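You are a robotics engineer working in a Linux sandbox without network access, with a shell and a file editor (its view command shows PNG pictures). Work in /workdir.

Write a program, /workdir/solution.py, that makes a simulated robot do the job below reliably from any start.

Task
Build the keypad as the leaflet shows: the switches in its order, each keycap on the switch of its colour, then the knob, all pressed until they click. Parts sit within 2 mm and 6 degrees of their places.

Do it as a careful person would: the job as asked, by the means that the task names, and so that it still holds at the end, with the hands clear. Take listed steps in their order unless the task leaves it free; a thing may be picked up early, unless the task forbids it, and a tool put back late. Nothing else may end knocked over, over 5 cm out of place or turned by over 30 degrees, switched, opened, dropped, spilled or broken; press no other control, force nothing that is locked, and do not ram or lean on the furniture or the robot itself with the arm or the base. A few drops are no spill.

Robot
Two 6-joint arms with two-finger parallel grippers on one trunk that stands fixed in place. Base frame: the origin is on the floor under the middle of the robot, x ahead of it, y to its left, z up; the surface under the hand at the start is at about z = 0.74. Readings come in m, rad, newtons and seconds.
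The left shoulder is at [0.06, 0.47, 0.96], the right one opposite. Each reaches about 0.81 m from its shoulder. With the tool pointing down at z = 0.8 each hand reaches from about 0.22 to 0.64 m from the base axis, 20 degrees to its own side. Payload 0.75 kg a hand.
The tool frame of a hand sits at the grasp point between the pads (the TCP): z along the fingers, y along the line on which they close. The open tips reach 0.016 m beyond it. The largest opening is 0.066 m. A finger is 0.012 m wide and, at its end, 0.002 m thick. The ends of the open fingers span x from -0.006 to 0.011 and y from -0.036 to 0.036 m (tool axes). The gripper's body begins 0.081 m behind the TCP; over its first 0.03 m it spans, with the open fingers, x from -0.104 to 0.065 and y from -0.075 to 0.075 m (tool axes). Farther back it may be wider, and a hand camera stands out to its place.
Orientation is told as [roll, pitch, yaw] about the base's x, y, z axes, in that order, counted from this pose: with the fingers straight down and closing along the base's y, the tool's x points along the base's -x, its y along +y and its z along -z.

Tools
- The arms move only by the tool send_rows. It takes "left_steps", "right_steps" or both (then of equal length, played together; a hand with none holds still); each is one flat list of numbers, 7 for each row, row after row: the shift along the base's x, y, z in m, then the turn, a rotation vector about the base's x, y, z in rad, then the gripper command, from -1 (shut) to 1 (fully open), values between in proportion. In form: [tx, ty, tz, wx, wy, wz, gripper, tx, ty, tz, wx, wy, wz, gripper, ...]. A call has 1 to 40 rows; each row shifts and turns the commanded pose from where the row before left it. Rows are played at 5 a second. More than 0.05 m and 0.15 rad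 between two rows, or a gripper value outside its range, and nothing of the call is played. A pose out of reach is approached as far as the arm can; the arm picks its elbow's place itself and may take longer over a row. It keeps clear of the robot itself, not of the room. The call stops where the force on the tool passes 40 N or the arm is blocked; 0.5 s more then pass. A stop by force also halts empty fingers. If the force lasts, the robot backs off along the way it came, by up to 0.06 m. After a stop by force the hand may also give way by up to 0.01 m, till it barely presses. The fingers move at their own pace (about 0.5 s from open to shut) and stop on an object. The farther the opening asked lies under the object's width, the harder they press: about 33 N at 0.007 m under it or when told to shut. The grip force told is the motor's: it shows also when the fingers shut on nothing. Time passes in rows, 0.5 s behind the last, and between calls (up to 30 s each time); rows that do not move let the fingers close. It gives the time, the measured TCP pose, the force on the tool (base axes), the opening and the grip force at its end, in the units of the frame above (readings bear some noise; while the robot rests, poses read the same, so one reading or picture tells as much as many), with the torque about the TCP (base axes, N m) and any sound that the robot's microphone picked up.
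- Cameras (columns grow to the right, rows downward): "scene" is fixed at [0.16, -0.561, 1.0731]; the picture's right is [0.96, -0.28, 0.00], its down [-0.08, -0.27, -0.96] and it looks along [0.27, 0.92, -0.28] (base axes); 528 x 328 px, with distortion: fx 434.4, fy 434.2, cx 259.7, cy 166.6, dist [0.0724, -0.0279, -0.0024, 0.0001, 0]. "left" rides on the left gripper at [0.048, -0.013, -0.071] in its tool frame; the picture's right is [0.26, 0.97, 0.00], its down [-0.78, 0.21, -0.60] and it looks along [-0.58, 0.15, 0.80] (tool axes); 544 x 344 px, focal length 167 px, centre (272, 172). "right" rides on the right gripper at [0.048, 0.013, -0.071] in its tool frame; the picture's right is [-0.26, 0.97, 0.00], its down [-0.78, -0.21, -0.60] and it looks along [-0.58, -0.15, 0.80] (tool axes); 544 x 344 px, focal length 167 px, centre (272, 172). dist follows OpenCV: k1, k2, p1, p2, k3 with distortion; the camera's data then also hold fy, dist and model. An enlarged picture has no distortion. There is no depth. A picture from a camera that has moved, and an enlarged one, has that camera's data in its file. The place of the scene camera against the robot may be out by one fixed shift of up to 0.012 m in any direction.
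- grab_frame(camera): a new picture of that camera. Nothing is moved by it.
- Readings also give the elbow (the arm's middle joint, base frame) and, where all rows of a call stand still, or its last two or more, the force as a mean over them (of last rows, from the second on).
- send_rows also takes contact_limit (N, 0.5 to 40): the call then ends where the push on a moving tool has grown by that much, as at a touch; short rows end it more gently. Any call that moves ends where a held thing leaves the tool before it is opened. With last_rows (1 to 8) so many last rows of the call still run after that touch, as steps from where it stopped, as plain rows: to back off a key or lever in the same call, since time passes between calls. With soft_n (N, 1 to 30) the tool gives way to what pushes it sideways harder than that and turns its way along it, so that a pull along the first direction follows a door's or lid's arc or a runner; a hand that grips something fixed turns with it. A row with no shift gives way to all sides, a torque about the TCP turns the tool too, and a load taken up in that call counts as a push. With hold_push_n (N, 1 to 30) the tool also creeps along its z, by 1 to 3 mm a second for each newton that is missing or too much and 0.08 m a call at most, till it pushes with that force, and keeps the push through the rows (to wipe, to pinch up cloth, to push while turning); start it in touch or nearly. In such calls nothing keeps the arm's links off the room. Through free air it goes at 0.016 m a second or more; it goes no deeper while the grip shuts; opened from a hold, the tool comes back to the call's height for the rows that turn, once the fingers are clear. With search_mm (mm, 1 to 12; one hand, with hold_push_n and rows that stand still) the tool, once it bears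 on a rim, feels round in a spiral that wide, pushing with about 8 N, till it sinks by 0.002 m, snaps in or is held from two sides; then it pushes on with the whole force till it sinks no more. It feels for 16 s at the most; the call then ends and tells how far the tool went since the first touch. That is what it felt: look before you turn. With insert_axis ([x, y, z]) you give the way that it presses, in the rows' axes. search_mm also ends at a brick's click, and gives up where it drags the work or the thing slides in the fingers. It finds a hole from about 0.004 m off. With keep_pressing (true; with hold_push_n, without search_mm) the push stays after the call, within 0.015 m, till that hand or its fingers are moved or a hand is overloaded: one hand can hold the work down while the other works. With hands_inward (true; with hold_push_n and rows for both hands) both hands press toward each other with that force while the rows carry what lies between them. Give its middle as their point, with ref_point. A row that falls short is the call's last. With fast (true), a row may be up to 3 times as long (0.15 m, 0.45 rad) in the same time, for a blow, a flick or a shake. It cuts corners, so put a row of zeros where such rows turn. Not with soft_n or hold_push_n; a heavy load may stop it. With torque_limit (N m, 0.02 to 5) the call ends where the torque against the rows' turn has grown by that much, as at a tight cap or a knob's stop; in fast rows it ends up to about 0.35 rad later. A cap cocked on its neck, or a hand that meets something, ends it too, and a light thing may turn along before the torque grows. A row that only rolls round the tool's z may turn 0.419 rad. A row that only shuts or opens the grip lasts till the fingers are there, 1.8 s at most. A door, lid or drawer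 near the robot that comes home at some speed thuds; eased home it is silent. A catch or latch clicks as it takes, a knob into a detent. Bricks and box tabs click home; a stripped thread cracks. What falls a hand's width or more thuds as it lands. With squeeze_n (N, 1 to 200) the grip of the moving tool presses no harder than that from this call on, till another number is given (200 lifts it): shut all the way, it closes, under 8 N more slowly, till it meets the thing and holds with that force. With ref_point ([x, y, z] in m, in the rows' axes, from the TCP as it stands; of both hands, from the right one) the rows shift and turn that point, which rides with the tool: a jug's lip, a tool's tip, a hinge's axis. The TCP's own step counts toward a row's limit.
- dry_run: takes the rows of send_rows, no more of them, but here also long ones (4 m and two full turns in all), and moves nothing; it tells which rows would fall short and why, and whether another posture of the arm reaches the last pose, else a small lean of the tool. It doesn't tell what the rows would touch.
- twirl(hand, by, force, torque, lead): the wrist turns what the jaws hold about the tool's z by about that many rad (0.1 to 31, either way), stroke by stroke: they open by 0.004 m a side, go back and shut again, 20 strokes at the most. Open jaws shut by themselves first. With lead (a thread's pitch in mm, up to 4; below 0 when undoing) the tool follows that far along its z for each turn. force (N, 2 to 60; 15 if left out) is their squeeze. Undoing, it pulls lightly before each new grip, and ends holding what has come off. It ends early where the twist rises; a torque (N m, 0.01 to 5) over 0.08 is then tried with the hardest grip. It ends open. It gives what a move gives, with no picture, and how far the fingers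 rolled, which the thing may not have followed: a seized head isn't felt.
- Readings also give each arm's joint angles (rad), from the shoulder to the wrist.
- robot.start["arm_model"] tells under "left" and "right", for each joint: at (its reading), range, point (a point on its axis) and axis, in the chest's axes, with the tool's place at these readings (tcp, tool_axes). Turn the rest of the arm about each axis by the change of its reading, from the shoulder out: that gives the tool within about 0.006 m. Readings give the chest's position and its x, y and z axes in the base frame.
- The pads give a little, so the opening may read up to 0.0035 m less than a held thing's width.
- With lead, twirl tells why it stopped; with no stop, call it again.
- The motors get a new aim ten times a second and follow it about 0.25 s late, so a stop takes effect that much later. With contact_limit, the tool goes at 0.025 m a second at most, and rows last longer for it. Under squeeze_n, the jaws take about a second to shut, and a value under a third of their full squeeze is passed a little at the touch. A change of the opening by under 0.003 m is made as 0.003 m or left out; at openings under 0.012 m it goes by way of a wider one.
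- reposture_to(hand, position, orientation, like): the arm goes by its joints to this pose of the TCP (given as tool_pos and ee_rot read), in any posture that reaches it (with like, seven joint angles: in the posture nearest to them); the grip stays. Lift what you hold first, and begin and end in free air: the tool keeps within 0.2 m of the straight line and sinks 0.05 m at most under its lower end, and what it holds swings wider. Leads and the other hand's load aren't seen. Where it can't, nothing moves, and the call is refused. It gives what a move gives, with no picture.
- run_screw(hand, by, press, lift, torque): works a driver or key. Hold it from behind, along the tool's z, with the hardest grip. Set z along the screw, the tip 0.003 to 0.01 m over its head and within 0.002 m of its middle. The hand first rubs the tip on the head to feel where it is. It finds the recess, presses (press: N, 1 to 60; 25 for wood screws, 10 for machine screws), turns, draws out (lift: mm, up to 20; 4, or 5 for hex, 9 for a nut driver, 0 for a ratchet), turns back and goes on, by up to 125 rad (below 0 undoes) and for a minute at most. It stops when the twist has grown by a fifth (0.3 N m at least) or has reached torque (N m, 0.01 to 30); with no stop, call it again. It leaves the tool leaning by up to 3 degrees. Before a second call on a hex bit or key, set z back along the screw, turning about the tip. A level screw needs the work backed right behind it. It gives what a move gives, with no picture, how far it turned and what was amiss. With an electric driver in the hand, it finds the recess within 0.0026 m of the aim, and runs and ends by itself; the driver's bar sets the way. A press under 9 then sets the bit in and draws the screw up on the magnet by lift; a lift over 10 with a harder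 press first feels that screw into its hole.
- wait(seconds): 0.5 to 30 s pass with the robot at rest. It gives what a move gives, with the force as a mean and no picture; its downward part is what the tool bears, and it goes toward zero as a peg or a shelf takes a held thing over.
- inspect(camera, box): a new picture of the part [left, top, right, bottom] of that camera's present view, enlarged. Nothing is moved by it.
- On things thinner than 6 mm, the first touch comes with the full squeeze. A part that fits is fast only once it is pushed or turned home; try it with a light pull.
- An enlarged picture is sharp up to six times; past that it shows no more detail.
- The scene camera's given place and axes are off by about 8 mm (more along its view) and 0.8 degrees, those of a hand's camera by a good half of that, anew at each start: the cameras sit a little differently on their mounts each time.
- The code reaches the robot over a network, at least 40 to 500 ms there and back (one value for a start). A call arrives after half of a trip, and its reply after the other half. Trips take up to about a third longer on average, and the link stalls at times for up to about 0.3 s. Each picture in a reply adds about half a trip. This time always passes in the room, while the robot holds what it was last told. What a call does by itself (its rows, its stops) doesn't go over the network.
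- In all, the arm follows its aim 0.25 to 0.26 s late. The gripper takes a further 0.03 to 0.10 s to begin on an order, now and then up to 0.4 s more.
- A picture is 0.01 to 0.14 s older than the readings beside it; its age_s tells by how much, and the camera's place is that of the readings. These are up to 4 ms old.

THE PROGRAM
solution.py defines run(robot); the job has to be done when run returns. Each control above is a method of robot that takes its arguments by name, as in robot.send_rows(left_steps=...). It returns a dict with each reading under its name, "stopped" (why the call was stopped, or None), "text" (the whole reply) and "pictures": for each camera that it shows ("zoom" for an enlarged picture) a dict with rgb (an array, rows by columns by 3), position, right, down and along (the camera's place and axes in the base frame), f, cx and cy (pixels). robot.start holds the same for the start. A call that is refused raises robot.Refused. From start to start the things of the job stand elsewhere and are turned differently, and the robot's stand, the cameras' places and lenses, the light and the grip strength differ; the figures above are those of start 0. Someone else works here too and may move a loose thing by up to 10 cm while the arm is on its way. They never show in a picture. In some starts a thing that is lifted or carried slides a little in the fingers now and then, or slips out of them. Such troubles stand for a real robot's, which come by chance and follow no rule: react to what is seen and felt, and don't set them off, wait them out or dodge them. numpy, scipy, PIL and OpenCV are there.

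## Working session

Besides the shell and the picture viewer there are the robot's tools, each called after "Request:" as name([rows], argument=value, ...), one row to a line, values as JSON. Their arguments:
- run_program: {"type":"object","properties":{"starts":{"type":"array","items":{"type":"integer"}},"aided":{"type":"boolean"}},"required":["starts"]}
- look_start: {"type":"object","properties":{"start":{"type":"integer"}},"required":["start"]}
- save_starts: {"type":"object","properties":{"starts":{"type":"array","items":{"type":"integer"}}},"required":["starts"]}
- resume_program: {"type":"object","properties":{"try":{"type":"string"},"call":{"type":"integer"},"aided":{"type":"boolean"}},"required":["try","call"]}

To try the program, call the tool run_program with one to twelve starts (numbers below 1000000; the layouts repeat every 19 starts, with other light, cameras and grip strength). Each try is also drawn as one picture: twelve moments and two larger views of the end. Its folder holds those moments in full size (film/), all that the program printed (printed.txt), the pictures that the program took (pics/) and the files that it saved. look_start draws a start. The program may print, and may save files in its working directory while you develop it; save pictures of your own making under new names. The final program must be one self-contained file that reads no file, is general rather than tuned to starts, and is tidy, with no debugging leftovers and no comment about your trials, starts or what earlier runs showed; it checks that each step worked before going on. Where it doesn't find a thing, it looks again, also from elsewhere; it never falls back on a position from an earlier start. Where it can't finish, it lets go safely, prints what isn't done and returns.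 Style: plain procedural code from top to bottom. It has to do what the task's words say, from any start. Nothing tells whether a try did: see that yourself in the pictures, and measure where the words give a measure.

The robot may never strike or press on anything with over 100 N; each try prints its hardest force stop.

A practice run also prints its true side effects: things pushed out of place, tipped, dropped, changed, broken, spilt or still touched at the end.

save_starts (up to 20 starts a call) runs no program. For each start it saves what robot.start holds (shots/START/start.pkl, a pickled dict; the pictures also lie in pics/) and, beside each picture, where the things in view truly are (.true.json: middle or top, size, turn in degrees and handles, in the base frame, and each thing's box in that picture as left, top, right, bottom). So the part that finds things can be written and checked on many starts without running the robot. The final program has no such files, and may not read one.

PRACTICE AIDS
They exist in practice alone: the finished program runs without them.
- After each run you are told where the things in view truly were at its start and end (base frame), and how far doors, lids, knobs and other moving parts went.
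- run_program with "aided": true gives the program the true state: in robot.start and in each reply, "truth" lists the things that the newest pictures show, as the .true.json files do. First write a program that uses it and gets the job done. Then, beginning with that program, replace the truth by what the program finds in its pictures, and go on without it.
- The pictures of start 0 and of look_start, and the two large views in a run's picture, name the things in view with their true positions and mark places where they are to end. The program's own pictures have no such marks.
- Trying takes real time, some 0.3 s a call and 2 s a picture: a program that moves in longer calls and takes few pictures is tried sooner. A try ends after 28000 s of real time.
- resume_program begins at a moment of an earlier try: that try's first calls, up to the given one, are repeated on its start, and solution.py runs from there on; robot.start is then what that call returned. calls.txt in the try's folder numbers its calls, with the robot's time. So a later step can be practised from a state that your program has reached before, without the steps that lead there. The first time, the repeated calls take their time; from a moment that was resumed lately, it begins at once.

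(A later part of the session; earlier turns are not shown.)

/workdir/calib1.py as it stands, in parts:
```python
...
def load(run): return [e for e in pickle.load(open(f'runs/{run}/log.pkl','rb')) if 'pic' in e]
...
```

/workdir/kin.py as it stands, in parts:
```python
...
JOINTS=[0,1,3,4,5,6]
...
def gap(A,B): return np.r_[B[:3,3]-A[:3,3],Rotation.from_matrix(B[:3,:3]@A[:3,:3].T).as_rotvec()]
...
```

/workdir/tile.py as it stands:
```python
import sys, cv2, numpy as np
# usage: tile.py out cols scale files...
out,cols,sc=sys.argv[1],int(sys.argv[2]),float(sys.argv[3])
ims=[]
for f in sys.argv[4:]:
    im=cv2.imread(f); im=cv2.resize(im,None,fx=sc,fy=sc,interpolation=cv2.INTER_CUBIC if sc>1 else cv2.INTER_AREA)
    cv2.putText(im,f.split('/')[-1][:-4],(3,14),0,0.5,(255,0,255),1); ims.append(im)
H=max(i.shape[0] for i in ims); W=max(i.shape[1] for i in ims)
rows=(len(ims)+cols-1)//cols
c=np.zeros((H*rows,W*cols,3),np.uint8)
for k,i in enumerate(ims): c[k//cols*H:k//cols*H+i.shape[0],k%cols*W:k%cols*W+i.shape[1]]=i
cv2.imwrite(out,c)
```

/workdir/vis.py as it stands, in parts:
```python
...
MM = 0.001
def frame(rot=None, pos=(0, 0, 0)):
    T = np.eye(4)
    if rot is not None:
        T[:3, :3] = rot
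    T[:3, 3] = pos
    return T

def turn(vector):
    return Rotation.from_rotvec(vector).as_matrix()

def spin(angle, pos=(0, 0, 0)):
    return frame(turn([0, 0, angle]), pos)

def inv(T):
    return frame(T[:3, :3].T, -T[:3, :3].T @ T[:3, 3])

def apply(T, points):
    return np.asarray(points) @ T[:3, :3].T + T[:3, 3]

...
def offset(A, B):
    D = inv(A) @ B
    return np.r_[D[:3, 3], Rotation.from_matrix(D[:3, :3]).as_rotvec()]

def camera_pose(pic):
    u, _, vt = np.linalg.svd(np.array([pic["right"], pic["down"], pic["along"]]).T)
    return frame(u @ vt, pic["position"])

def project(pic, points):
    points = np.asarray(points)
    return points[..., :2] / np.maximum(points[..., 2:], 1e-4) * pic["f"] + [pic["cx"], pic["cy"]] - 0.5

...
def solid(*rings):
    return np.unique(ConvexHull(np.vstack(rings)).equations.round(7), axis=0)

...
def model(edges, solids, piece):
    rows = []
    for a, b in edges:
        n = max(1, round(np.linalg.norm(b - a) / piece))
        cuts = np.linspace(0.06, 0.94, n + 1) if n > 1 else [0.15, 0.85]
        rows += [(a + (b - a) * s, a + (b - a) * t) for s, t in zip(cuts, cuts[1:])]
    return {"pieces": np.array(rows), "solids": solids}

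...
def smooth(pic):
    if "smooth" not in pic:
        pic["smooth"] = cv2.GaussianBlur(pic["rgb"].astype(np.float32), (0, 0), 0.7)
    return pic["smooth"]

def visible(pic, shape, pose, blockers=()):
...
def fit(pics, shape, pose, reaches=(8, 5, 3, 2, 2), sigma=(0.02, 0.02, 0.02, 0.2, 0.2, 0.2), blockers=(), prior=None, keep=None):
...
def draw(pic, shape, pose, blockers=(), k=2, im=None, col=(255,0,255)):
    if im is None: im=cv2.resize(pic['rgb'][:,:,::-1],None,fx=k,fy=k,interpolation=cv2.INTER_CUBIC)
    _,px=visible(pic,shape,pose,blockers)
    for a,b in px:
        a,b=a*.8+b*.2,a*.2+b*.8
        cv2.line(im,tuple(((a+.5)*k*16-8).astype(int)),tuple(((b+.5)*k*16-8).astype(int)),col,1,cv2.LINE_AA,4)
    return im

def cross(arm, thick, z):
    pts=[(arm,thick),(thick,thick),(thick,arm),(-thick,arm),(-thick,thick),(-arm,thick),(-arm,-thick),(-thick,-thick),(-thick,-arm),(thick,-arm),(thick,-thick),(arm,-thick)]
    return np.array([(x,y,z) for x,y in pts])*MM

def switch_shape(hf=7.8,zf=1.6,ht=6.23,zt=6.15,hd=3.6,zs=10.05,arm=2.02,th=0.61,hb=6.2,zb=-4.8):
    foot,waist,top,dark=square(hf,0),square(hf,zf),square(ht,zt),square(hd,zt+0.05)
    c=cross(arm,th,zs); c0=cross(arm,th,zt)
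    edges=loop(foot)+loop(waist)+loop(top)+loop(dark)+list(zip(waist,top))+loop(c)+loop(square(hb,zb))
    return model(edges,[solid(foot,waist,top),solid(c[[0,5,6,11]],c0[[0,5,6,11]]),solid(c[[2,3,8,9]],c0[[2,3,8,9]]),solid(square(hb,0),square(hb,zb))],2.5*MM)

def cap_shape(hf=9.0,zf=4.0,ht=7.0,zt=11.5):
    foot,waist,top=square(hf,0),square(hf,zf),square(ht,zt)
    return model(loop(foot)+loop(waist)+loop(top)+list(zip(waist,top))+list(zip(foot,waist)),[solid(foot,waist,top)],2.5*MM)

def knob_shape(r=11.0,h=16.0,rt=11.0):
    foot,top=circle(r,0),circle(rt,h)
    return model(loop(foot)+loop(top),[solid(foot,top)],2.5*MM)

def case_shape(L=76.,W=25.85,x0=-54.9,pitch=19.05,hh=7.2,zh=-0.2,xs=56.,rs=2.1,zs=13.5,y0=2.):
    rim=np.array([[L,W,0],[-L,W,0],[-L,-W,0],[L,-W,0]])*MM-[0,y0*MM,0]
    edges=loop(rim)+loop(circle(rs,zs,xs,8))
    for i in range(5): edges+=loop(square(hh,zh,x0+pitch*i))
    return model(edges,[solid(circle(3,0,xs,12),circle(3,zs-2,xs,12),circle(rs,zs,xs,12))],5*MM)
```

```bash
cd /workdir
cat > lib.py <<'EOF'
from vis import *
from kin import arm_geometry, forward, gap, inverse, JOINTS
UP=np.array([0,0,1.])
TIP=frame(np.diag([-1.,1,-1]),[3*MM,0,16*MM])
SHOULDER={'left':np.array([.06,.47,0]),'right':np.array([.06,-.47,0])}
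np.set_printoptions(precision=2,suppress=True,linewidth=200)
OUT=[]
def log(*a):
    if not OUT: OUT.append(open('dev.txt','w'))
    print(*a,file=OUT[0],flush=True)
def fmt(e): return np.r_[e[:3]*1000,np.degrees(e[3:])].round(2)

def finger_shape(width):
    edges=[]
    for s in(-1,1):
        y=width/2/MM-0.1
        near,far,outer=np.array([[-5.1,s*y,0],[5.1,s*y,0],[-4.85,s*(y+1.88),0]])*MM
        edges+=[(near,far),(outer,outer+16*MM*np.array([-.2,.43*s,1])),(far,far+16*MM*np.array([.34,.09*s,1]))]
    return model(edges,[],2.5*MM)

def finger_solids(width):
    out=[]
    for s in(-1,1):
        y=width/2/MM
        out.append(solid(np.array([[x,s*(y+t),z] for x,t,z in[(-5.6,-.5,-.5),(5.6,-.5,-.5),(-5.6,2.4,-.5),(5.6,2.4,-.5),(-14,-.5,40),(19.5,-.5,40),(-14,20,40),(19.5,20,40)]])*MM))
    return out

def slide(pic,shape,pose,rng):
    idx,px=visible(pic,shape,pose)
    if len(idx)<10: return pose
    im=smooth(pic); im=cv2.GaussianBlur(im,(0,0),1.2)
    gx,gy=cv2.Sobel(im,-1,1,0)/8,cv2.Sobel(im,-1,0,1)/8
    a=px[:,1]-px[:,0]; n=a[:,::-1]*[1,-1]/np.linalg.norm(a,axis=1,keepdims=True)
    S=np.zeros((2*rng+1,2*rng+1)); gx,gy=[cv2.copyMakeBorder(g,rng,rng,rng,rng,0) for g in(gx,gy)]
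    for (u,v),nn in zip(px.mean(1).round().astype(int),n):
        g=np.linalg.norm(gx[v:v+2*rng+1,u:u+2*rng+1]*nn[0]+gy[v:v+2*rng+1,u:u+2*rng+1]*nn[1],axis=2); S+=g/(g+8)
    v,u=np.unravel_index(S.argmax(),S.shape)
    c=apply(pose,shape['pieces'][idx].mean((0,1))); c2=c+np.array([u-rng,v-rng,0])*c[2]/pic['f']
    return frame(None,c2-c)@pose

def read_tips(r,h): return frame(Rotation.from_euler('xyz',r[h+'_ee_rot']).as_matrix()@TIP[:3,:3],r[h+'_tool_pos'])@TIP

def make_arm(robot,h):
    st=robot.start; at=read_tips(st,h); pic=st['pictures'].get(h)
    a=dict(robot=robot,name=h,at=at,aim=at.copy(),width=st[h+'_grip_width'],grip=st[h+'_grip_width'],reply=st)
    if pic is not None:
        a.update(nominal=inv(at)@camera_pose(pic),lens={k:pic[k] for k in('f','cx','cy')}); a['mount']=a['nominal'].copy()
    return a

def path(A,B,step=.03,angle=.12):
    e=gap(A,B); n=max(1,int(np.ceil(max(np.linalg.norm(e[:3])/step,np.linalg.norm(e[3:])/angle))))
    return [frame(turn(e[3:]*k/n)@A[:3,:3],A[:3,3]+e[:3]*k/n) for k in range(1,n+1)]

def play(arm,poses,tag='',**kw):
    h=arm['name']; rows=[]; A=arm['aim']
    for B in poses: rows.append([*gap(A@inv(TIP),B@inv(TIP)),arm['grip']/.033-1]); A=B
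    for i in range(0,len(rows),40):
        r=arm['robot'].send_rows(**{h+'_steps':[float(v) for row in rows[i:i+40] for v in row]},**kw)
    was=arm['at']; arm.update(aim=A,at=read_tips(r,h),width=r[h+'_grip_width'],reply=r)
    extra=[l for l in r['text'].split('\n') if not l.startswith(('left_','right_','time','chest','left joints','right joints'))]
    log(f"{tag:8s} t{r['time']:.1f}",'at',(arm['at'][:3,3]*1000).round(1),'moved',fmt(gap(was,arm['at']))[:3],'lag',fmt(gap(A,arm['at'])),'F',r.get(h+'_mean force',r[h+'_wrist_force']),'w',round(arm['width']*1000,1),r[h+'_gripper_force'],r['stopped'],extra)
    return r

def shifted(T,d): return frame(T[:3,:3],T[:3,3]+d)
def go(arm,T,hold=0,tag='go',**kw): return play(arm,path(arm['aim'],T)+[T]*hold,tag,**kw)
def grip(arm,w,**kw): arm['grip']=w; return play(arm,[arm['aim']]*2,'grip',**kw)

def look(arm,point,zoom,name=None):
    u,v=project(arm['lens'],apply(inv(arm['at']@arm['mount']),point))
    w,h=272/zoom,172/zoom
    u,v=np.clip(u,w+.01,543.99-w),np.clip(v,h+.01,343.99-h)
    r=arm['robot'].inspect(camera=arm['name'],box=[float(x) for x in(u-w,v-h,u+w,v+h)])
    pic=r['pictures']['zoom']; pic['tips']=camera_pose(pic)@inv(arm['nominal']); pic['pose']=pic['tips']@arm['mount']; pic['truth']=r.get('truth')
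    return pic

def calibrate(arm):
    pic=look(arm,arm['at'][:3,3],3); sh=finger_shape(arm['width']); best=(0,None)
    for dz in(-8,-4,0,4,8):
        T=slide(pic,sh,frame(None,[0,0,dz*MM])@inv(arm['nominal']),70)
        T,q=fit([pic],sh,T,(8,5,3,2,2),sigma=(.01,.01,.01,.002,.002,.002))
        if q>best[0]: best=(q,T)
    arm['mount']=inv(best[1]); log('calib',best[0],fmt(offset(inv(arm['nominal']),best[1])))

SHAPES=dict(switch=switch_shape(zf=1.78,zs=10.07),cap=cap_shape(zf=4.6,ht=6.97,zt=11.55),knob=knob_shape(),case=case_shape())
N=[0]
def show(pic,items,name):
    im=None
    for sh,T,bl in items: im=draw(pic,sh,T,bl,k=1,im=im)
    N[0]+=1; cv2.imwrite(f'{N[0]:02d}_{name}.png',im)
def sight(arm,kind,guess,zoom=6,rng=0,centre=(0,0,.003),blockers=(),sigma=(.01,.01,.01,.1,.1,.1),name=None,pic=None):
    if pic is None: pic=look(arm,apply(guess,centre),zoom)
    sh=SHAPES[kind]; T=inv(pic['pose'])@guess
    bl=[(finger_solids(arm['width']),inv(arm['mount']))]+[(s,inv(pic['pose'])@P) for s,P in blockers]
    if rng: T=slide(pic,sh,T,rng)
    T,q=fit([pic],sh,T,(10,8,6,4,3,2,2),sigma=sigma,blockers=bl)
    show(pic,[(sh,T,bl)],name or kind)
    W=pic['pose']@T; log('  sight',kind,round(q,2),'vs guess',fmt(gap(guess,W)),'in hand',fmt(offset(pic['tips'],W)))
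    return W,q,pic

def settle(arm,T,rise=.012,tol=.0004,tries=3):
    """bring the tips to T from above and one side"""
    out=T[:3,3]-SHOULDER[arm['name']]; out[2]=0; out/=np.linalg.norm(out); side=np.cross(UP,out)
    for k in range(tries):
        e=gap(arm['at'],T); A=frame(turn(e[3:])@arm['aim'][:3,:3] if np.linalg.norm(e[3:])>.012 else arm['aim'][:3,:3],arm['aim'][:3,3]+e[:3])
        P=[shifted(A,UP*(rise+.022)+side*.012)]*2+[shifted(A,UP*(rise+.012)+side*.008)]+[shifted(A,UP*(rise+.006)+side*.005)]*2
        play(arm,path(arm['aim'],P[0])+P,'pre')
        for i in range(10):
            e=T[:3,3]-arm['at'][:3,3]
            if e[2]>-.0006 : break
            f=.6 if e[2]<-.002 else 1
            d=e*f+out*(e@out)*(1-f)+side*(e@side)*(.85-f)
            play(arm,path(arm['aim'],shifted(arm['aim'],d),.005)+[shifted(arm['aim'],d)],' creep'); e=T[:3,3]-arm['at'][:3,3]
            log('      left out,side,up',np.array([e@out,e@side,e[2]])*1000,fmt(gap(arm['at'],T))[3:])
        e=gap(arm['at'],T)
        if np.linalg.norm(e[:2])<tol and np.linalg.norm(e[3:])<.02: break
    return e

def truth_pose(things,name):
    t=[t for t in things if t['name']==name][0]
    z=.7448 if 'switch' in name else .7585 if 'case' in name else .74
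    return spin(np.radians(t['yaw']),[*t['centre'][:2],z])
def nearest_turn(P,H,n=4):
    return max((P@spin(2*np.pi*k/n) for k in range(n)),key=lambda Q:Q[:3,0]@H[:3,0])
EOF
cat > solution.py <<'EOF'
import sys; sys.path.insert(0,'/workdir')
from lib import *
import pickle
def run(robot):
    L,R=make_arm(robot,'left'),make_arm(robot,'right'); th=robot.start['truth']
    go(R,spin(0,[.25,-.3,1.05]))
    P=nearest_turn(truth_pose(th,'green key switch'),spin(0))
    L['grip']=.04
    go(L,shifted(P,UP*.07),2); calibrate(L)
    P,q,_=sight(L,'switch',P,4,100)
    go(L,shifted(P,UP*.04),2)
    P,q,_=sight(L,'switch',P,6,20)
    settle(L,P@frame(None,[0,0,.014]),tol=.001)
    P,q,_=sight(L,'switch',P,6)
    G=P@frame(None,[0,0,-.001])
    for f in(.6,.7,1):
        play(L,path(L['aim'],shifted(L['aim'],(G[:3,3]-L['at'][:3,3])*f),.004),'down')
    P,q,_=sight(L,'switch',P,6)
    grip(L,0)
    P,q,_=sight(L,'switch',P,6)
    I=inv(L['at'])@P
    go(L,shifted(L['aim'],UP*.06),2)
    P,q,_=sight(L,'switch',L['at']@I,6)
    pickle.dump({k:v for k,v in L.items() if k!='robot'},open('L.pkl','wb'))
EOF
```

```text
(no output)
```

Request:
run_program(starts=[0], aided=true)

```text
start 0: the program ran to its end; ended at 19 s after 19 calls; force stops 0; side effects: keypad green switch is still touched; picture: runs/014_start0/film.png
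truly, at the start (base frame, m): keypad case middle [0.396, 0.113, 0.756], turned -94.0 degrees; green key switch middle [0.438, 0.294, 0.748], turned -66.0 degrees; green keycap middle [0.453, 0.225, 0.746], turned -94.0 degrees; red key switch middle [0.333, 0.227, 0.748], turned 85.0 degrees; red keycap middle [0.308, 0.415, 0.746], turned -62.0 degrees; white key switch middle [0.465, 0.118, 0.748], turned 155.0 degrees; white keycap middle [0.523, 0.367, 0.746], turned -74.0 degrees; blue key switch middle [0.385, 0.219, 0.748], turned 118.0 degrees; blue keycap middle [0.335, 0.294, 0.746], turned 16.0 degrees; yellow key switch middle [0.469, -0.069, 0.748], turned -143.0 degrees; yellow keycap middle [0.285, 0.26, 0.746], turned 0.0 degrees; keypad knob middle [0.476, 0.178, 0.748], turned 121.0 degrees; keypad leaflet middle [0.711, 0.221, 0.873], turned -78.0 degrees
truly, at the end (base frame, m): keypad case middle [0.396, 0.113, 0.756], turned -94.0 degrees; green key switch middle [0.432, 0.295, 0.795], turned -67.0 degrees; green keycap middle [0.453, 0.225, 0.746], turned -94.0 degrees; red key switch middle [0.333, 0.227, 0.748], turned 85.0 degrees; red keycap middle [0.308, 0.415, 0.746], turned -62.0 degrees; white key switch middle [0.465, 0.118, 0.748], turned 155.0 degrees; white keycap middle [0.523, 0.367, 0.746], turned -74.0 degrees; blue key switch middle [0.385, 0.219, 0.748], turned 118.0 degrees; blue keycap middle [0.335, 0.294, 0.746], turned 16.0 degrees; yellow key switch middle [0.469, -0.069, 0.748], turned -143.0 degrees; yellow keycap middle [0.285, 0.26, 0.746], turned 0.0 degrees; keypad knob middle [0.476, 0.178, 0.748], turned 121.0 degrees; keypad leaflet middle [0.711, 0.221, 0.873], turned -78.0 degrees; speaker volume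 knob middle [0.625, -0.445, 0.91], turned to 0.0 degrees (shut 0.0, open 270.0)
truly, parts that move: speaker volume knob turns from 0 (shut) to 270 (open) degrees: 0 at the start, 0 to 0 on the way, 0 at the end
```

```bash
cd /workdir && cat runs/014_start0/dev.txt | cut -c1-330; python3 tile.py tmp/t.png 3 1.0 runs/014_start0/0*.png
```

```text
go       t2.8 at [ 250.6 -297.3 1059.9] moved [ -96.63 -288.48  125.55] lag [ 0.58  2.65  9.89  0.52 -0.29 -0.17] F [2.9, 3.2, 2.1] w 66.0 0.0 None []
go       t5.0 at [437.1 297.2 818.3] moved [  17.93  -69.   -155.2 ] lag [-0.91  3.18  3.47  0.39 -0.45  0.29] F [-0.72, 0.8, 1.2] w 39.9 0.0 None []
calib 0.9968836307525635 [-3.25 -4.8   3.61 -0.02 -0.04 -0.01]
  sight switch 0.85 vs guess [ 1.9  -4.27  0.71 -0.73 -1.18 -1.31] in hand [ -0.77  -8.13 -72.56  -1.38  -0.25  -1.64]
go       t6.8 at [441.3 294.  790.8] moved [  4.18  -3.15 -27.45] lag [ 1.37  4.3   5.32  0.42 -0.71  0.68] F [1.31, -0.4, 1.49] w 39.9 0.0 None []
  sight switch 0.8 vs guess [-0.47  0.89 -0.11 -0.48  0.68 -0.09] in hand [ -4.02  -1.82 -45.19  -0.27   1.56  -0.79]
pre      t8.8 at [439.3 296.1 775.9] moved [ -1.99   2.09 -14.91] lag [-0.81  4.97  3.84  0.33 -0.46 -0.04] F [-1.7, 1.1, 2.0] w 39.9 0.0 None []
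 creep   t10.2 at [437.3 292.6 764.4] moved [ -2.    -3.53 -11.49] lag [-3.14  5.99  2.26  0.56 -0.12 -0.04] F [-4.1, 3.2, 1.7] w 39.9 0.2 None []
      left out,side,up [ 2.55 -0.63 -5.03] [-0.13 -0.58  0.72]
 creep   t11.2 at [438.3 291.9 760. ] moved [ 1.06 -0.7  -4.39] lag [-4.15  6.86  0.88  0.57  0.01 -0.04] F [-4.5, 2.6, 2.3] w 39.9 0.0 None []
      left out,side,up [ 1.29 -0.45 -0.64] [-0.14 -0.71  0.73]
 creep   t12.2 at [440.  290.2 759.8] moved [ 1.64 -1.7  -0.21] lag [-3.52  6.05  1.31  0.56 -0.12 -0.04] F [-4.4, 2.2, 1.7] w 39.9 0.0 None []
      left out,side,up [-0.92  0.39 -0.43] [-0.13 -0.58  0.72]
  sight switch 0.85 vs guess [-0.35  0.83 -0.1   0.07 -0.56 -0.22] in hand [ -0.09   1.45 -14.25  -0.45  -1.11   0.42]
down     t13.6 at [440.2 290.  751.6] moved [ 0.17 -0.21 -8.19] lag [-2.82  5.09  2.44  0.52 -0.02 -0.04] F [-3.2, 1.7, 1.8] w 39.9 0.0 None []
down     t14.6 at [442.3 288.7 748.6] moved [ 2.19 -1.29 -3.02] lag [ 0.11  2.77  4.55  0.23 -0.69  0.08] F [-0.2, -0.3, 1.6] w 39.9 0.0 None []
down     t15.6 at [440.2 289.8 745.4] moved [-2.17  1.11 -3.21] lag [ 1.18  1.13  5.65  0.27 -0.79  0.08] F [2.2, -0.4, 1.9] w 39.9 0.1 None []
  sight switch 0.81 vs guess [-0.29  0.25 -0.12  0.01  0.04  0.08] in hand [-0.37  2.05  0.27  0.1  -0.58  0.4 ]
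grip     t17.1 at [440.1 289.9 744.9] moved [-0.09  0.07 -0.5 ] lag [ 1.09  1.2   5.15  0.17 -0.84  0.08] F [1.77, -0.67, 3.6] w 14.4 33.1 None []
  sight switch 0.43 vs guess [-0.18 -0.12  0.23  2.44  3.57  0.89] in hand [-0.48  1.87  0.78  3.75  1.81  1.34]
go       t18.6 at [432.4 293.5 791.8] moved [-7.66  3.67 46.88] lag [-6.57  4.88 -7.97  1.1   1.14 -0.18] F [-0.69, 0.38, -2.7] w 14.4 33.0 None []
  sight switch 0.38 vs guess [ 0.31 -0.13 -0.06  0.74 -0.95  0.03] in hand [-0.49  1.94  0.82  4.16  0.68  1.37]
```

View /workdir/tmp/t.png

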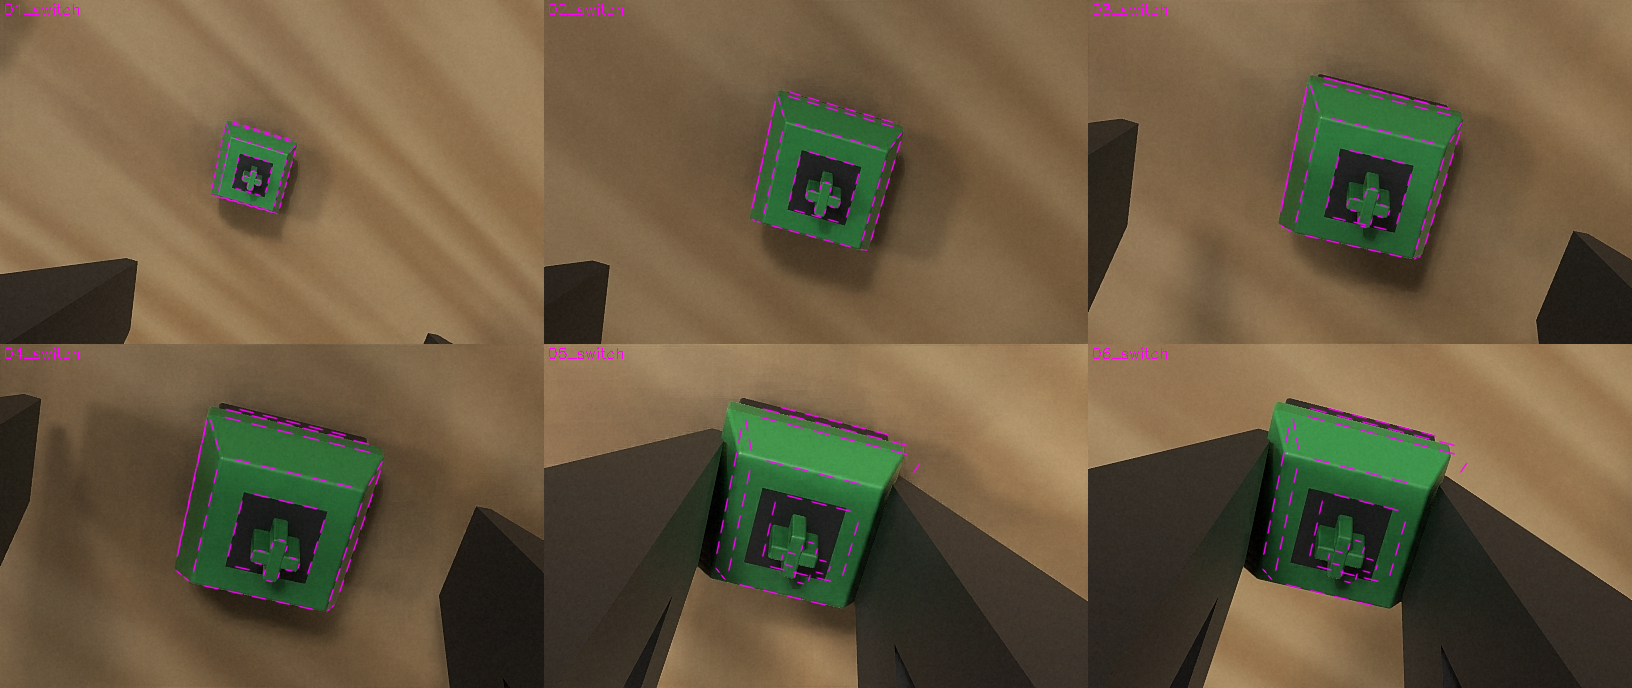

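```bash
cd /workdir && for r in 008_start0 009_start0 010_start0 011_start0 012_start0; do echo "== $r"; tail -n +3 runs/$r/solution.py | head -32; done; cat ana2.py
```

```text
== 008_start0
import pickle
np.set_printoptions(precision=1,suppress=True,linewidth=200)
def run(robot):
    out=open('dev.txt','w'); log=[]
    def P(*a): print(*a,file=out,flush=True)
    h='left'; arm=arm_geometry(robot.start,h)
    S=dict(q=arm['at'].copy(),cmd=read_pose(robot.start,h))
    S['u']=inverse(arm,S['cmd'],S['q'])
    def send(us,tag):
        rows=[]
        for u in us:
            T=forward(arm,u)[0]; rows+=list(gap(S['cmd'],T))+[1]; S['cmd']=T
        r=robot.send_rows(left_steps=[float(v) for v in rows]); S['u']=us[-1]
        q=inverse(arm,read_pose(r,h),S['q'])
        P(tag,'u-q',(us[-1]-q)*1000,'dq',(q-S['q'])*1000,r['stopped'],'short' in r['text']); S['q']=q; log.append((tag,us,q,r))
    oth=read_pose(robot.start,'right'); d=(np.array([0.3,-0.35,1.0])-oth[:3,3])/10
    robot.send_rows(right_steps=[float(v) for v in list(d)+[0,0,0,1]]*10)
    for pos,yaw in [((0.3,0.3,0.82),0),((0.42,0.15,0.82),1.2),((0.45,0.04,0.81),0)]:
        qt=inverse(arm,frame(turn([0,0,yaw])@DOWN,pos),S['q']); u0=S['u']
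        P('posture',qt*100)
        send([u0+(qt-u0)*k/14 for k in range(1,15)]+[qt]*3,'go')
        for sg in ([1,1,1,1,1,1],[1,-1,1,-1,1,-1]):
          for s in (1,-1):
            u0=S['u']; u1=qt+s*0.025*np.array(sg)
            send([u0+(u1-u0)*k/3 for k in range(1,4)],f'w{s:+d}')
            send([u1],'  hold'); send([u1]*5,'  hold')
    pickle.dump(log,open('log.pkl','wb'))
== 009_start0
import pickle
np.set_printoptions(precision=1,suppress=True,linewidth=200)
def run(robot):
    out=open('dev.txt','w'); log=[]
    def P(*a): print(*a,file=out,flush=True)
    h='left'; arm=arm_geometry(robot.start,h)
    S=dict(q=arm['at'].copy(),cmd=read_pose(robot.start,h),c=np.zeros(6),d=np.array([5,11,7,2,2,3.])*1e-3)
    S['T']=S['cmd']
    def send(us):
        rows=[]
        for u in us:
            T=forward(arm,u)[0]; rows+=list(gap(S['cmd'],T))+[0.2]; S['cmd']=T
        r=robot.send_rows(left_steps=[float(v) for v in rows])
        S['T']=read_pose(r,h); S['q']=inverse(arm,S['T'],S['q']); return r
    def move(T,n=1,hold=2,tag=''):
        q0=S['q']; q1=inverse(arm,T,q0); dq=q1-q0; s=np.clip(dq/0.0006,-1,1)
        us=[q0+dq*k/n+S['c']+s*S['d'] for k in range(1,n+1)]
        us+= [us[-1]]*hold+[q1+S['c']]
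        r=send(us); e=S['q']-q1
        c0=S['c'].copy()
        S['c']=S['c']-e*0.7
        pic=robot.inspect(camera=h,box=[181,63,363,177])['pictures']['zoom']
        P(tag,'dq',dq*1000,'e',e*1000,'c',S['c']*1000,'tcp err',gap(T,S['T'])[:3]*1000)
        log.append(dict(tag=tag,T=T,Tr=S['T'],q0=q0,q1=q1,q=S['q'],s=s,c=c0,pic=pic,r=r))
    oth=read_pose(robot.start,'right'); d=(np.array([0.3,-0.35,1.05])-oth[:3,3])/10
    robot.send_rows(right_steps=[float(v) for v in list(d)+[0,0,0,1]]*10)
    T0=frame(turn([0,0,1.5])@DOWN,[0.398,0.145,0.795])
    move(frame(None,[0,0,.03])@T0,16,tag='go'); move(T0,3,tag='down')
    rng=np.random.default_rng(0)
    for k in range(12):
        T=frame(None,rng.normal(size=3)*(0.003 if k<6 else 0.001))@T0
        move(T,tag='new'); move(T,tag='   ')
== 010_start0
import pickle
np.set_printoptions(precision=1,suppress=True,linewidth=200,sign=' ',floatmode='fixed')
def run(robot):
    out=open('dev.txt','w'); log=[]
    def P(*a): print(*a,file=out,flush=True)
    h='left'; arm=arm_geometry(robot.start,h)
    S=dict(q=arm['at'].copy(),cmd=read_pose(robot.start,h),c=np.zeros(6),d=np.array([6,14,9,2,2,3.])*1e-3)
    S['T']=S['cmd']
    def send(us):
        rows=[]
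        for u in us:
            T=forward(arm,u)[0]; rows+=list(gap(S['cmd'],T))+[0.2]; S['cmd']=T
        r=robot.send_rows(left_steps=[float(v) for v in rows]); S['u']=us[-1]
        S['T']=read_pose(r,h); S['q']=inverse(arm,S['T'],S['q']); return r
    def move(T,n=1,hold=2,tag=''):
        q0=S['q']; q1=inverse(arm,T,q0); dq=q1-q0; s=np.clip(dq/0.0006,-1,1)
        us=[q0+dq*k/n+S['c']+s*S['d'] for k in range(1,n+1)]
        us+= [us[-1]]*hold+[q1+S['c']]
        r=send(us); e=S['q']-q1
        S['c']=S['c']-e*0.7
    oth=read_pose(robot.start,'right'); d=(np.array([0.3,-0.35,1.05])-oth[:3,3])/10
    robot.send_rows(right_steps=[float(v) for v in list(d)+[0,0,0,1]]*10)
    T0=frame(turn([0,0,1.5])@DOWN,[0.398,0.145,0.795])
    move(frame(None,[0,0,.03])@T0,16,tag='go'); move(T0,3,tag='down'); move(T0)
    for j,step,n in [(4,2,6),(3,2,6),(0,2,7),(1,4,6),(2,3,6)]:
        u0=S['u'].copy(); q0=S['q'].copy(); Ta=S['T']
        for k in list(range(1,n+1))+list(range(n-1,-n-1,-1))+[0]:
            u=u0.copy(); u[j]+=k*step*1e-3
            r=send([u])
            C=camera_pose(robot.grab_frame(camera=h)['pictures'][h]) if j==4 else None
            P(j,f'{k*step:4d}',(S['q']-q0)*1000,(np.array(r['left_joint angles'])[JOINTS]-q0)[j]*1000//1,gap(Ta,S['T'])[:3]*1000)
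            log.append((j,k*step,S['q'],S['T'],C,r))
== 011_start0
import pickle
np.set_printoptions(precision=1,suppress=True,linewidth=200,sign=' ',floatmode='fixed')
def run(robot):
    out=open('dev.txt','w'); log=[]
    def P(*a): print(*a,file=out,flush=True)
    h='left'; arm=arm_geometry(robot.start,h)
    S=dict(q=arm['at'].copy(),cmd=read_pose(robot.start,h),c=np.zeros(6),d=np.array([6,14,9,2,2,3.])*1e-3)
    S['T']=S['cmd']
    def send(us):
        rows=[]
        for u in us:
            T=forward(arm,u)[0]; rows+=list(gap(S['cmd'],T))+[0.2]; S['cmd']=T
        r=robot.send_rows(left_steps=[float(v) for v in rows]); S['u']=us[-1]
        S['T']=read_pose(r,h); S['q']=inverse(arm,S['T'],S['q']); return r
    def move(T,n=1,hold=2,tag=''):
        q0=S['q']; q1=inverse(arm,T,q0); dq=q1-q0; s=np.clip(dq/0.0006,-1,1)
        us=[q0+dq*k/n+S['c']+s*S['d'] for k in range(1,n+1)]
        us+= [us[-1]]*hold+[q1+S['c']]
        r=send(us); e=S['q']-q1
        S['c']=S['c']-e*0.7
    oth=read_pose(robot.start,'right'); d=(np.array([0.3,-0.35,1.05])-oth[:3,3])/10
    robot.send_rows(right_steps=[float(v) for v in list(d)+[0,0,0,1]]*10)
    T0=frame(turn([0,0,1.5])@DOWN,[0.398,0.145,0.795])
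    move(frame(None,[0,0,.03])@T0,16,tag='go'); move(T0,3,tag='down'); move(T0)
    u0=S['u'].copy(); q0=S['q'].copy()
    def show(tag,seqs):
        o=[]
        for us in seqs:
            r=send(us); log.append((tag,us,S['q'],r)); o.append((np.array(r['left_joint angles'])[JOINTS]-q0)*1000)
        o=np.array(o); P(tag)
        for j in (1,2,3,4): P('   ',j,' '.join(f'{v:3.0f}' for v in o[:,j]))
    e=np.eye(6)*1e-3
== 012_start0
import pickle
np.set_printoptions(precision=1,suppress=True,linewidth=200,sign=' ',floatmode='fixed')
def run(robot):
    out=open('dev.txt','w'); log=[]
    def P(*a): print(*a,file=out,flush=True)
    h='left'; arm=arm_geometry(robot.start,h)
    S=dict(q=arm['at'].copy(),cmd=read_pose(robot.start,h),c=np.zeros(6),d=np.array([6,14,9,2,2,3.])*1e-3)
    S['T']=S['cmd']
    def send(us):
        rows=[]
        for u in us:
            T=forward(arm,u)[0]; rows+=list(gap(S['cmd'],T))+[0.2]; S['cmd']=T
        r=robot.send_rows(left_steps=[float(v) for v in rows]); S['u']=us[-1]
        S['T']=read_pose(r,h); S['q']=inverse(arm,S['T'],S['q']); return r
    def move(T,n=1,hold=2,tag=''):
        q0=S['q']; q1=inverse(arm,T,q0); dq=q1-q0; s=np.clip(dq/0.0006,-1,1)
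        us=[q0+dq*k/n+S['c']+s*S['d'] for k in range(1,n+1)]
        us+= [us[-1]]*hold+[q1+S['c']]
        r=send(us); e=S['q']-q1
        S['c']=S['c']-e*0.7
    oth=read_pose(robot.start,'right'); d=(np.array([0.3,-0.35,1.05])-oth[:3,3])/10
    robot.send_rows(right_steps=[float(v) for v in list(d)+[0,0,0,1]]*10)
    T0=frame(turn([0,0,1.5])@DOWN,[0.398,0.145,0.795])
    move(frame(None,[0,0,.03])@T0,16,tag='go'); move(T0,3,tag='down'); move(T0)
    u0=S['u'].copy(); q0=S['q'].copy()
    def show(tag,seqs,js):
        o=[]
        for us in seqs:
            r=send(us); log.append((tag,us,S['q'],r)); o.append((np.array(r['left_joint angles'])[JOINTS]-q0)*1000)
        o=np.array(o); P(tag)
        for j in js: P('   ',j,' '.join(f'{v:3.0f}' for v in o[:,j]))
    e=np.eye(6)*1e-3
from kin import *
from calib1 import slide
import pickle,glob
np.set_printoptions(precision=1,suppress=True,linewidth=200,sign=' ',floatmode='fixed')
R=sorted(glob.glob('runs/*'))[-1]; L=pickle.load(open(R+'/log.pkl','rb')); sh=case_shape()
W=spin(np.radians(-94),[.396,.113,.7585])@frame(None,[0,.002,0]); E=frame(turn(np.radians([1.7,1,1.2])),[0,0,0])
Wr=None
for e in L[1:]:
    C=camera_pose(e['pic'])
    if Wr is None:
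        p=inv(frame(E[:3,:3]@C[:3,:3],C[:3,3]+[-.003,.004,-.005]))@W
    else: p=inv(C)@Wr
    p,q=fit([e['pic']],sh,p,(14,10,8,6,4,3,2,2),sigma=(.01,.01,.01,.05,.05,.05))
    if Wr is None: Wr=C@p
    Tt=Wr@inv(p)@inv(C)@e['Tr']
    print(e['tag'],'dq',(e['q1']-e['q0'])*1000,'e',(e['q']-e['q1'])*1000,'err',gap(e['T'],e['Tr'])[:3]*1000,f'| q{q:.2f} cam-read',gap(e['Tr'],Tt)[:3]*1000,gap(e['Tr'],Tt)[3:]*1000)
cv2.imwrite('tmp/a.png',draw(e['pic'],sh,p))
```

```bash
cd /workdir && cut -c1-140 runs/010_start0/dev.txt | sed -n '1,66p'; tail -n 14 runs/011_start0/solution.py; cat runs/011_start0/dev.txt;  tail -n 14 runs/012_start0/solution.py; cat runs/012_start0/dev.txt
```

```text
4    2 [-0.2 -0.2  0.4 -0.0 -0.2 -0.2] -1.0 [ 0.0  0.1  0.0]
4    4 [-0.0 -0.4  0.7 -0.0 -0.4 -0.0] -1.0 [-0.1  0.1  0.0]
4    6 [-0.1  1.0 -1.4 -0.7  7.5  0.3] 5.0 [-0.7  0.9 -0.1]
4    8 [-0.1  0.2  0.1 -0.7  6.8  0.3] 6.0 [-0.9  1.1 -0.1]
4   10 [-0.3 -0.4  1.2 -0.4  3.5 -0.1] 5.0 [-0.6  0.9 -0.1]
4   12 [ 0.2 -1.4  1.8 -1.2 10.8  0.9] 12.0 [-1.8  1.9  0.2]
4   10 [ 0.3 -0.6  0.4 -1.4 14.3  1.1] 13.0 [-2.0  2.1  0.2]
4    8 [-0.4 -0.5 -0.2  0.1 16.3 -0.5] 15.0 [-2.1  2.3  0.3]
4    6 [-0.5 -0.4 -0.9 -0.4  5.5 -0.2] 3.0 [-0.3  0.7  0.4]
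4    4 [-0.1 -1.0  0.3 -2.0  3.4  1.1] 3.0 [-0.2  0.7  0.4]
4    2 [-0.1 -1.0  0.3 -2.0  3.4  1.1] 3.0 [-0.2  0.7  0.4]
4    0 [-0.1 -1.0  0.3 -2.0  3.4  1.1] 3.0 [-0.2  0.7  0.4]
4   -2 [-0.1 -1.1  0.1  0.8  1.8  1.4] -1.0 [-0.2  0.1  0.5]
4   -4 [-0.2 -1.9  1.5  1.9 -1.0  0.7] -1.0 [-0.2 -0.1  0.5]
4   -6 [ 0.0 -1.3  0.5  0.8  1.6  1.6] -1.0 [-0.3  0.1  0.5]
4   -8 [ -0.2  -0.7  -0.7   2.3 -12.0  -0.5] -13.0 [ 1.8 -2.1  0.5]
4  -10 [-0.9 -0.7 -0.7  2.5 -5.5 -0.3] -6.0 [ 1.1 -1.0  0.5]
4  -12 [-0.9 -0.5 -1.5  2.5 -4.9 -0.3] -6.0 [ 1.2 -1.1  0.6]
4    0 [-1.2 -1.6  0.3  2.7  0.8 -0.8] 1.0 [ 0.1  0.1  0.7]
3    2 [ 0.0 -0.2 -0.0  0.0  0.2 -0.0] -2.0 [ 0.0  0.0  0.1]
3    4 [ 0.6 -0.3  0.1 -1.6 -1.4  1.5] -2.0 [ 0.2 -0.2  0.1]
3    6 [ 0.6 -0.3  0.1 -1.6 -1.4  1.5] -2.0 [ 0.2 -0.2  0.1]
3    8 [-0.1  0.8 -1.6  7.8  0.6 -1.6] 5.0 [-0.6 -1.1  0.0]
3   10 [ 0.2  0.4 -0.7  6.9  0.8 -0.8] 5.0 [-0.8 -0.9  0.0]
3   12 [ 0.3  0.4 -1.2  6.9  1.2 -0.6] 5.0 [-0.8 -1.0  0.1]
3   10 [ 0.3  0.4 -1.2  6.9  1.2 -0.6] 5.0 [-0.8 -1.0  0.1]
3    8 [ 0.3  0.4 -1.2  6.9  1.2 -0.6] 5.0 [-0.8 -1.0  0.1]
3    6 [-0.3 -0.0 -0.4  5.3 -0.7 -2.4] 3.0 [-0.3 -0.7  0.1]
3    4 [-0.3 -0.0 -0.4  5.3 -0.7 -2.4] 3.0 [-0.3 -0.7  0.1]
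3    2 [-0.3 -0.0 -0.4  5.3 -0.7 -2.4] 3.0 [-0.3 -0.7  0.1]
3    0 [ 0.1 -0.7  0.9  3.7 -2.8 -1.1] 2.0 [-0.2 -0.7  0.1]
3   -2 [ 1.0 -1.6  1.8  0.3 -3.0  1.8] 0.0 [-0.2 -0.5  0.3]
3   -4 [ 0.8 -1.7  2.1  0.3 -3.2  0.6] 0.0 [-0.2 -0.4  0.3]
3   -6 [ 0.5 -1.4  1.5 -2.4 -2.4 -0.1] -3.0 [ 0.2  0.0  0.3]
3   -8 [ 0.7  0.1 -0.6 -7.7 -0.8  1.1] -7.0 [ 0.9  0.4  0.1]
3  -10 [ 0.6 -0.1 -0.3 -7.7 -0.9  1.0] -7.0 [ 0.9  0.5  0.1]
3  -12 [  0.2  -0.7  -0.2 -11.0  -2.0   1.5] -12.0 [ 1.6  0.8  0.4]
3    0 [-0.0  0.5 -1.3 -4.2 -0.2  0.4] -5.0 [ 0.8  0.2  0.1]
0    2 [-0.3 -0.7  1.4  1.9 -1.9  0.6] 0.0 [-0.1 -0.1  0.0]
0    4 [ 0.1 -0.7  1.0  0.9 -0.9  2.6] 0.0 [-0.2 -0.1  0.1]
0    6 [-0.2 -1.4  1.9  3.0  4.0  1.1] 0.0 [-1.2  0.6  0.2]
0    8 [ 0.6 -0.7  0.5  3.4  0.5  1.6] 0.0 [-0.7 -0.5  0.2]
0   10 [ 3.9 -0.9  0.6  3.4  0.6  2.9] 3.0 [-1.8 -1.6  0.3]
0   12 [ 4.2 -0.9  0.6  3.4  0.6  2.2] 3.0 [-1.9 -1.7  0.3]
0   14 [ 6.9 -1.0  0.6  4.2  1.4  2.5] 5.0 [-3.0 -2.6  0.3]
0   12 [ 9.5 -1.2  0.6 -0.9  1.2  5.0] 7.0 [-3.2 -2.9  0.4]
0   10 [ 9.5 -1.2  0.6 -0.9  1.2  5.0] 9.0 [-3.2 -2.9  0.4]
0    8 [ 9.3 -1.5  0.9 -0.0  0.7  4.3] 9.0 [-3.2 -3.0  0.5]
0    6 [ 9.3 -1.5  0.9 -0.0  0.7  4.3] 9.0 [-3.2 -3.0  0.5]
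0    4 [ 8.9 -0.2 -1.3  5.8  4.0 -0.4] 9.0 [-3.8 -3.5  0.4]
0    2 [ 8.7 -1.4  0.7  2.6  0.2  2.2] 7.0 [-3.2 -3.2  0.5]
0    0 [ 7.6 -1.2  0.3  2.6  0.4  1.1] 7.0 [-2.8 -2.9  0.5]
0   -2 [ 5.5 -0.8  0.3  2.6 -0.0  1.0] 5.0 [-2.1 -2.2  0.3]
0   -4 [ 4.0 -0.6  0.3  2.7 -0.2  0.5] 3.0 [-1.6 -1.7  0.2]
0   -6 [ 0.7 -1.3  1.6  2.7 -0.9 -0.8] 0.0 [-0.7 -0.4  0.2]
0   -8 [-0.5 -1.5  0.3  2.1  6.2 -0.6] -2.0 [-0.9  0.7  0.6]
0  -10 [-3.2 -1.4  0.1  3.0  5.7 -0.9] -4.0 [ 0.0  1.4  0.6]
0  -12 [-7.1 -1.5  0.9  6.1  0.4 -0.6] -9.0 [ 1.5  1.8  0.5]
0  -14 [-11.1  -1.0  -0.5   6.1   1.2  -4.6] -12.0 [ 3.0  3.0  0.6]
0    0 [-7.5 -0.7 -1.6  1.9  0.9 -1.6] -9.0 [ 2.6  2.0  0.7]
1    4 [ 2.4 -0.4  0.8  1.6  1.2 -0.5] 0.0 [-1.3 -0.7  0.0]
1    8 [ 2.0  0.2  0.9  2.2 -5.2 -1.3] 0.0 [-0.4 -1.4 -0.3]
1   12 [ 3.2  2.3  1.3 -3.0 -0.2  4.9] 3.0 [-1.3 -0.2 -1.4]
1   16 [ 2.8  5.9  1.7  1.6  1.7 -0.1] 7.0 [-2.5  0.2 -3.2]
1   20 [ 3.5  8.4  0.2  0.2 -2.2  1.4] 8.0 [-1.9 -0.5 -4.0]
1   24 [ 3.2 13.8  0.1 -2.3 -0.5  4.6] 14.0 [-2.4  0.7 -6.5]
    def show(tag,seqs):
        o=[]
        for us in seqs:
            r=send(us); log.append((tag,us,S['q'],r)); o.append((np.array(r['left_joint angles'])[JOINTS]-q0)*1000)
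        o=np.array(o); P(tag)
        for j in (1,2,3,4): P('   ',j,' '.join(f'{v:3.0f}' for v in o[:,j]))
    e=np.eye(6)*1e-3
    show('ABAB j1 4',[[u0+e[1]*4*(k%2)] for k in range(1,11)])
    show('ABAB j1 4 hold',[[u0+e[1]*4*(k%2)]*5 for k in range(1,9)])
    show('ABAB j1 4 slow',[[u0+e[1]*4*((i/6) if k%2 else 1-i/6) for i in range(1,7)] for k in range(1,9)])
    show('tiny',[[u0+e[1]*0.02*(k%2)] for k in range(1,9)])
    show('ABAB j4 6',[[u0+e[4]*6*(k%2)] for k in range(1,11)])
    show('ramp j4 slow',[[u0+e[4]*2*(k-1+i/4) for i in range(1,5)] for k in range(1,13)])
    pickle.dump(log,open('log.pkl','wb'))
ABAB j1 4
    1   1   1   1   1   1   1   1   1   1   1
    2  -0  -0  -0  -0  -0  -0  -0  -0  -0  -0
    3  -0  -0   4   4   4   4   4   4   4   4
    4   1   4  -8  -4  -8  -6  -6  -3  -6  -4
ABAB j1 4 hold
    1   1   1   1   1   1   1   1   1
    2   2   2   2   2   4   4   4   4
    3   4   4   4   4   4   4   4   4
    4 -10  -6 -10  -6  -8  -4  -8  -4
ABAB j1 4 slow
    1   1   1   1   1   1   1   1   1
    2   4   4   4   4   4   4   4   4
    3   4   4   4   4   4   4   4   4
    4  -8  -6  -8  -3  -8  -6  -8  -3
tiny
    1   1   1   1   1   1   1   1   1
    2   4   2   2   2   2   2   2   2
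    3   4   5   5   5   5   5   5   5
    4  -3  -3  -3  -3  -3  -3  -3  -3
ABAB j4 6
    1   1   1   1   1   1   1   1   1   1   1
    2   2   2   2   2  -0  -0  -0  -0  -0  -0
    3   5   2   2   2   2   2   2   2   2   2
    4   3   3   1   3   3   3   3   3   3   4
ramp j4 slow
    1   1   1   1   1   1   1   1   1   1   1  -1  -1
    2  -0  -0  -0  -0   2   2   4   4   4   7   9   9
    3   2   2  -0  -0  -0  -0  -0  -0   2   2   2   2
    4   4   3  -1   1   3   3   6  11  10  11  11  18
    T0=frame(turn([0,0,1.5])@DOWN,[0.398,0.145,0.795])
    move(frame(None,[0,0,.03])@T0,16,tag='go'); move(T0,3,tag='down'); move(T0)
    u0=S['u'].copy(); q0=S['q'].copy()
    def show(tag,seqs,js):
        o=[]
        for us in seqs:
            r=send(us); log.append((tag,us,S['q'],r)); o.append((np.array(r['left_joint angles'])[JOINTS]-q0)*1000)
        o=np.array(o); P(tag)
        for j in js: P('   ',j,' '.join(f'{v:3.0f}' for v in o[:,j]))
    e=np.eye(6)*1e-3
    show('ramp j5 2',[[u0+e[5]*2*k] for k in list(range(1,16))+list(range(14,4,-1))],(3,4,5))
    show('detour j5',[[u0+e[5]*(2*k-40),u0+e[5]*2*k] for k in range(1,13)],(3,4,5))
    show('detour j5, ramp j4',[[u0+e[5]*(-40)+e[4]*2*k,u0+e[4]*2*k] for k in list(range(0,10))+list(range(8,0,-1))],(1,2,3,4,5))
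    pickle.dump(log,open('log.pkl','wb'))
ramp j5 2
    3  -2  -2  -2  -2  -2  -2  -2  -2   1   1   1   1  -2  -2  -4  -4  -4  -4   5   1   1   1   1   1   1
    4  -2  -2  -2  -0  -0  -0  -0   5  -4   3   3   3  -0  -2  -2  -2  -2  -2   1  -2  -2  -2  -2   5   5
    5  -1  -1  -1   4   4   4   4   6   6   9   9   9  25  25  25  25  25  25  23  22  22  22  22  16  16
detour j5
    3   1  -0   1   3   3  -0   1   3  -4  -2  -0  -2
    4   1   8   1   3   1   5   3  -0  -0  -4   3   1
    5 -10  -1   1  -5  -3   2   4   6  11  15  16  18
detour j5, ramp j4
    1   0   0   0   0   0   0   0   0   0   0   0   0   0   0   0   0   0   0
    2   3   3   3   3   3   3   3   3   3   1   1   1   3   3   3   1   1   3
    3  -4   3   3  -0  -2  -4   1  -2   1  -4  -0  -4  -0   3   1  -0  -2  -0
    4  -2   1   5  10  10  10  14  19  19  21  14  14  12  10  14  10   1  -2
    5 -10 -15 -13  -6 -10 -12 -13  -6 -12  -6  -6  -8 -10 -15 -10  -6  -5 -10
```

```bash
cd /workdir && cat >> lib.py <<'EOF'
import pickle
def dump(**k): pickle.dump({n:({a:b for a,b in v.items() if a!='robot'} if isinstance(v,dict) and 'robot' in v else v) for n,v in k.items()},open('state.pkl','wb'))
def restore(robot,run):
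    S=pickle.load(open(f'/workdir/runs/{run}/state.pkl','rb'))
    for v in S.values():
        if isinstance(v,dict) and 'aim' in v: v['robot']=robot
    return S
def axes(arm,T):
    out=T[:3,3]-SHOULDER[arm['name']]; out[2]=0; out/=np.linalg.norm(out); return np.array([out,np.cross(UP,out),UP])
EOF
cat > solution.py <<'EOF'
import sys; sys.path.insert(0,'/workdir')
from lib import *
def run(robot):
    L=pickle.load(open('/workdir/runs/014_start0/L.pkl','rb')); L['robot']=robot
    P,q,_=sight(L,'switch',L['at']@frame(None,[-.0004,0,.0005]),6,20); I=inv(L['at'])@P
    C=spin(np.radians(-94),[.396,.113,.7585])@frame(None,[0,.002,0])
    S=frame(None,[-.0549,0,0])@spin(np.pi)
    go(L,shifted(C@S,UP*.05),2)
    bl=lambda:[(SHAPES['switch']['solids'],L['at']@I)]
    C,q,_=sight(L,'case',C,2.2,50,(0,0,0),bl())
    go(L,shifted(C@S@inv(I),UP*.03),2)
    C,q,_=sight(L,'case',C,2,10,(0,0,0),bl())
    C,q,_=sight(L,'case',C,3,0,(-.03,0,0),bl())
    P,q,_=sight(L,'switch',L['at']@I,6); I=inv(L['at'])@P
    T=shifted(C@S@inv(I),UP*.012); A=axes(L,T)
    for rep in range(3):
        e=gap(L['at'],T); a=frame(turn(e[3:])@L['aim'][:3,:3] if rep==0 else L['aim'][:3,:3],L['aim'][:3,3]+e[:3])
        d=np.array([.4,.4,-1])@A
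        go(L,shifted(a,-d*.045),1); play(L,path(L['aim'],shifted(a,-d*.016),.004))
        step=[.001,.0005,.002][rep]
        for k in range(14 if rep<2 else 8):
            a0=L['at']; play(L,[shifted(L['aim'],d*step)],'ramp'); log('@',A@gap(a0,L['at'])[:3]*1000,A@gap(T,L['at'])[:3]*1000,A@gap(T,L['at'])[3:]*1000)
        for k in range(5):
            a0=L['at']; play(L,[shifted(L['aim'],-UP*.001)],'down'); log('@ down',A@gap(a0,L['at'])[:3]*1000,A@gap(T,L['at'])[:3]*1000,A@gap(T,L['at'])[3:]*1000)
    dump(L=L,C=C,I=I)
EOF
```

```text
(no output)
```

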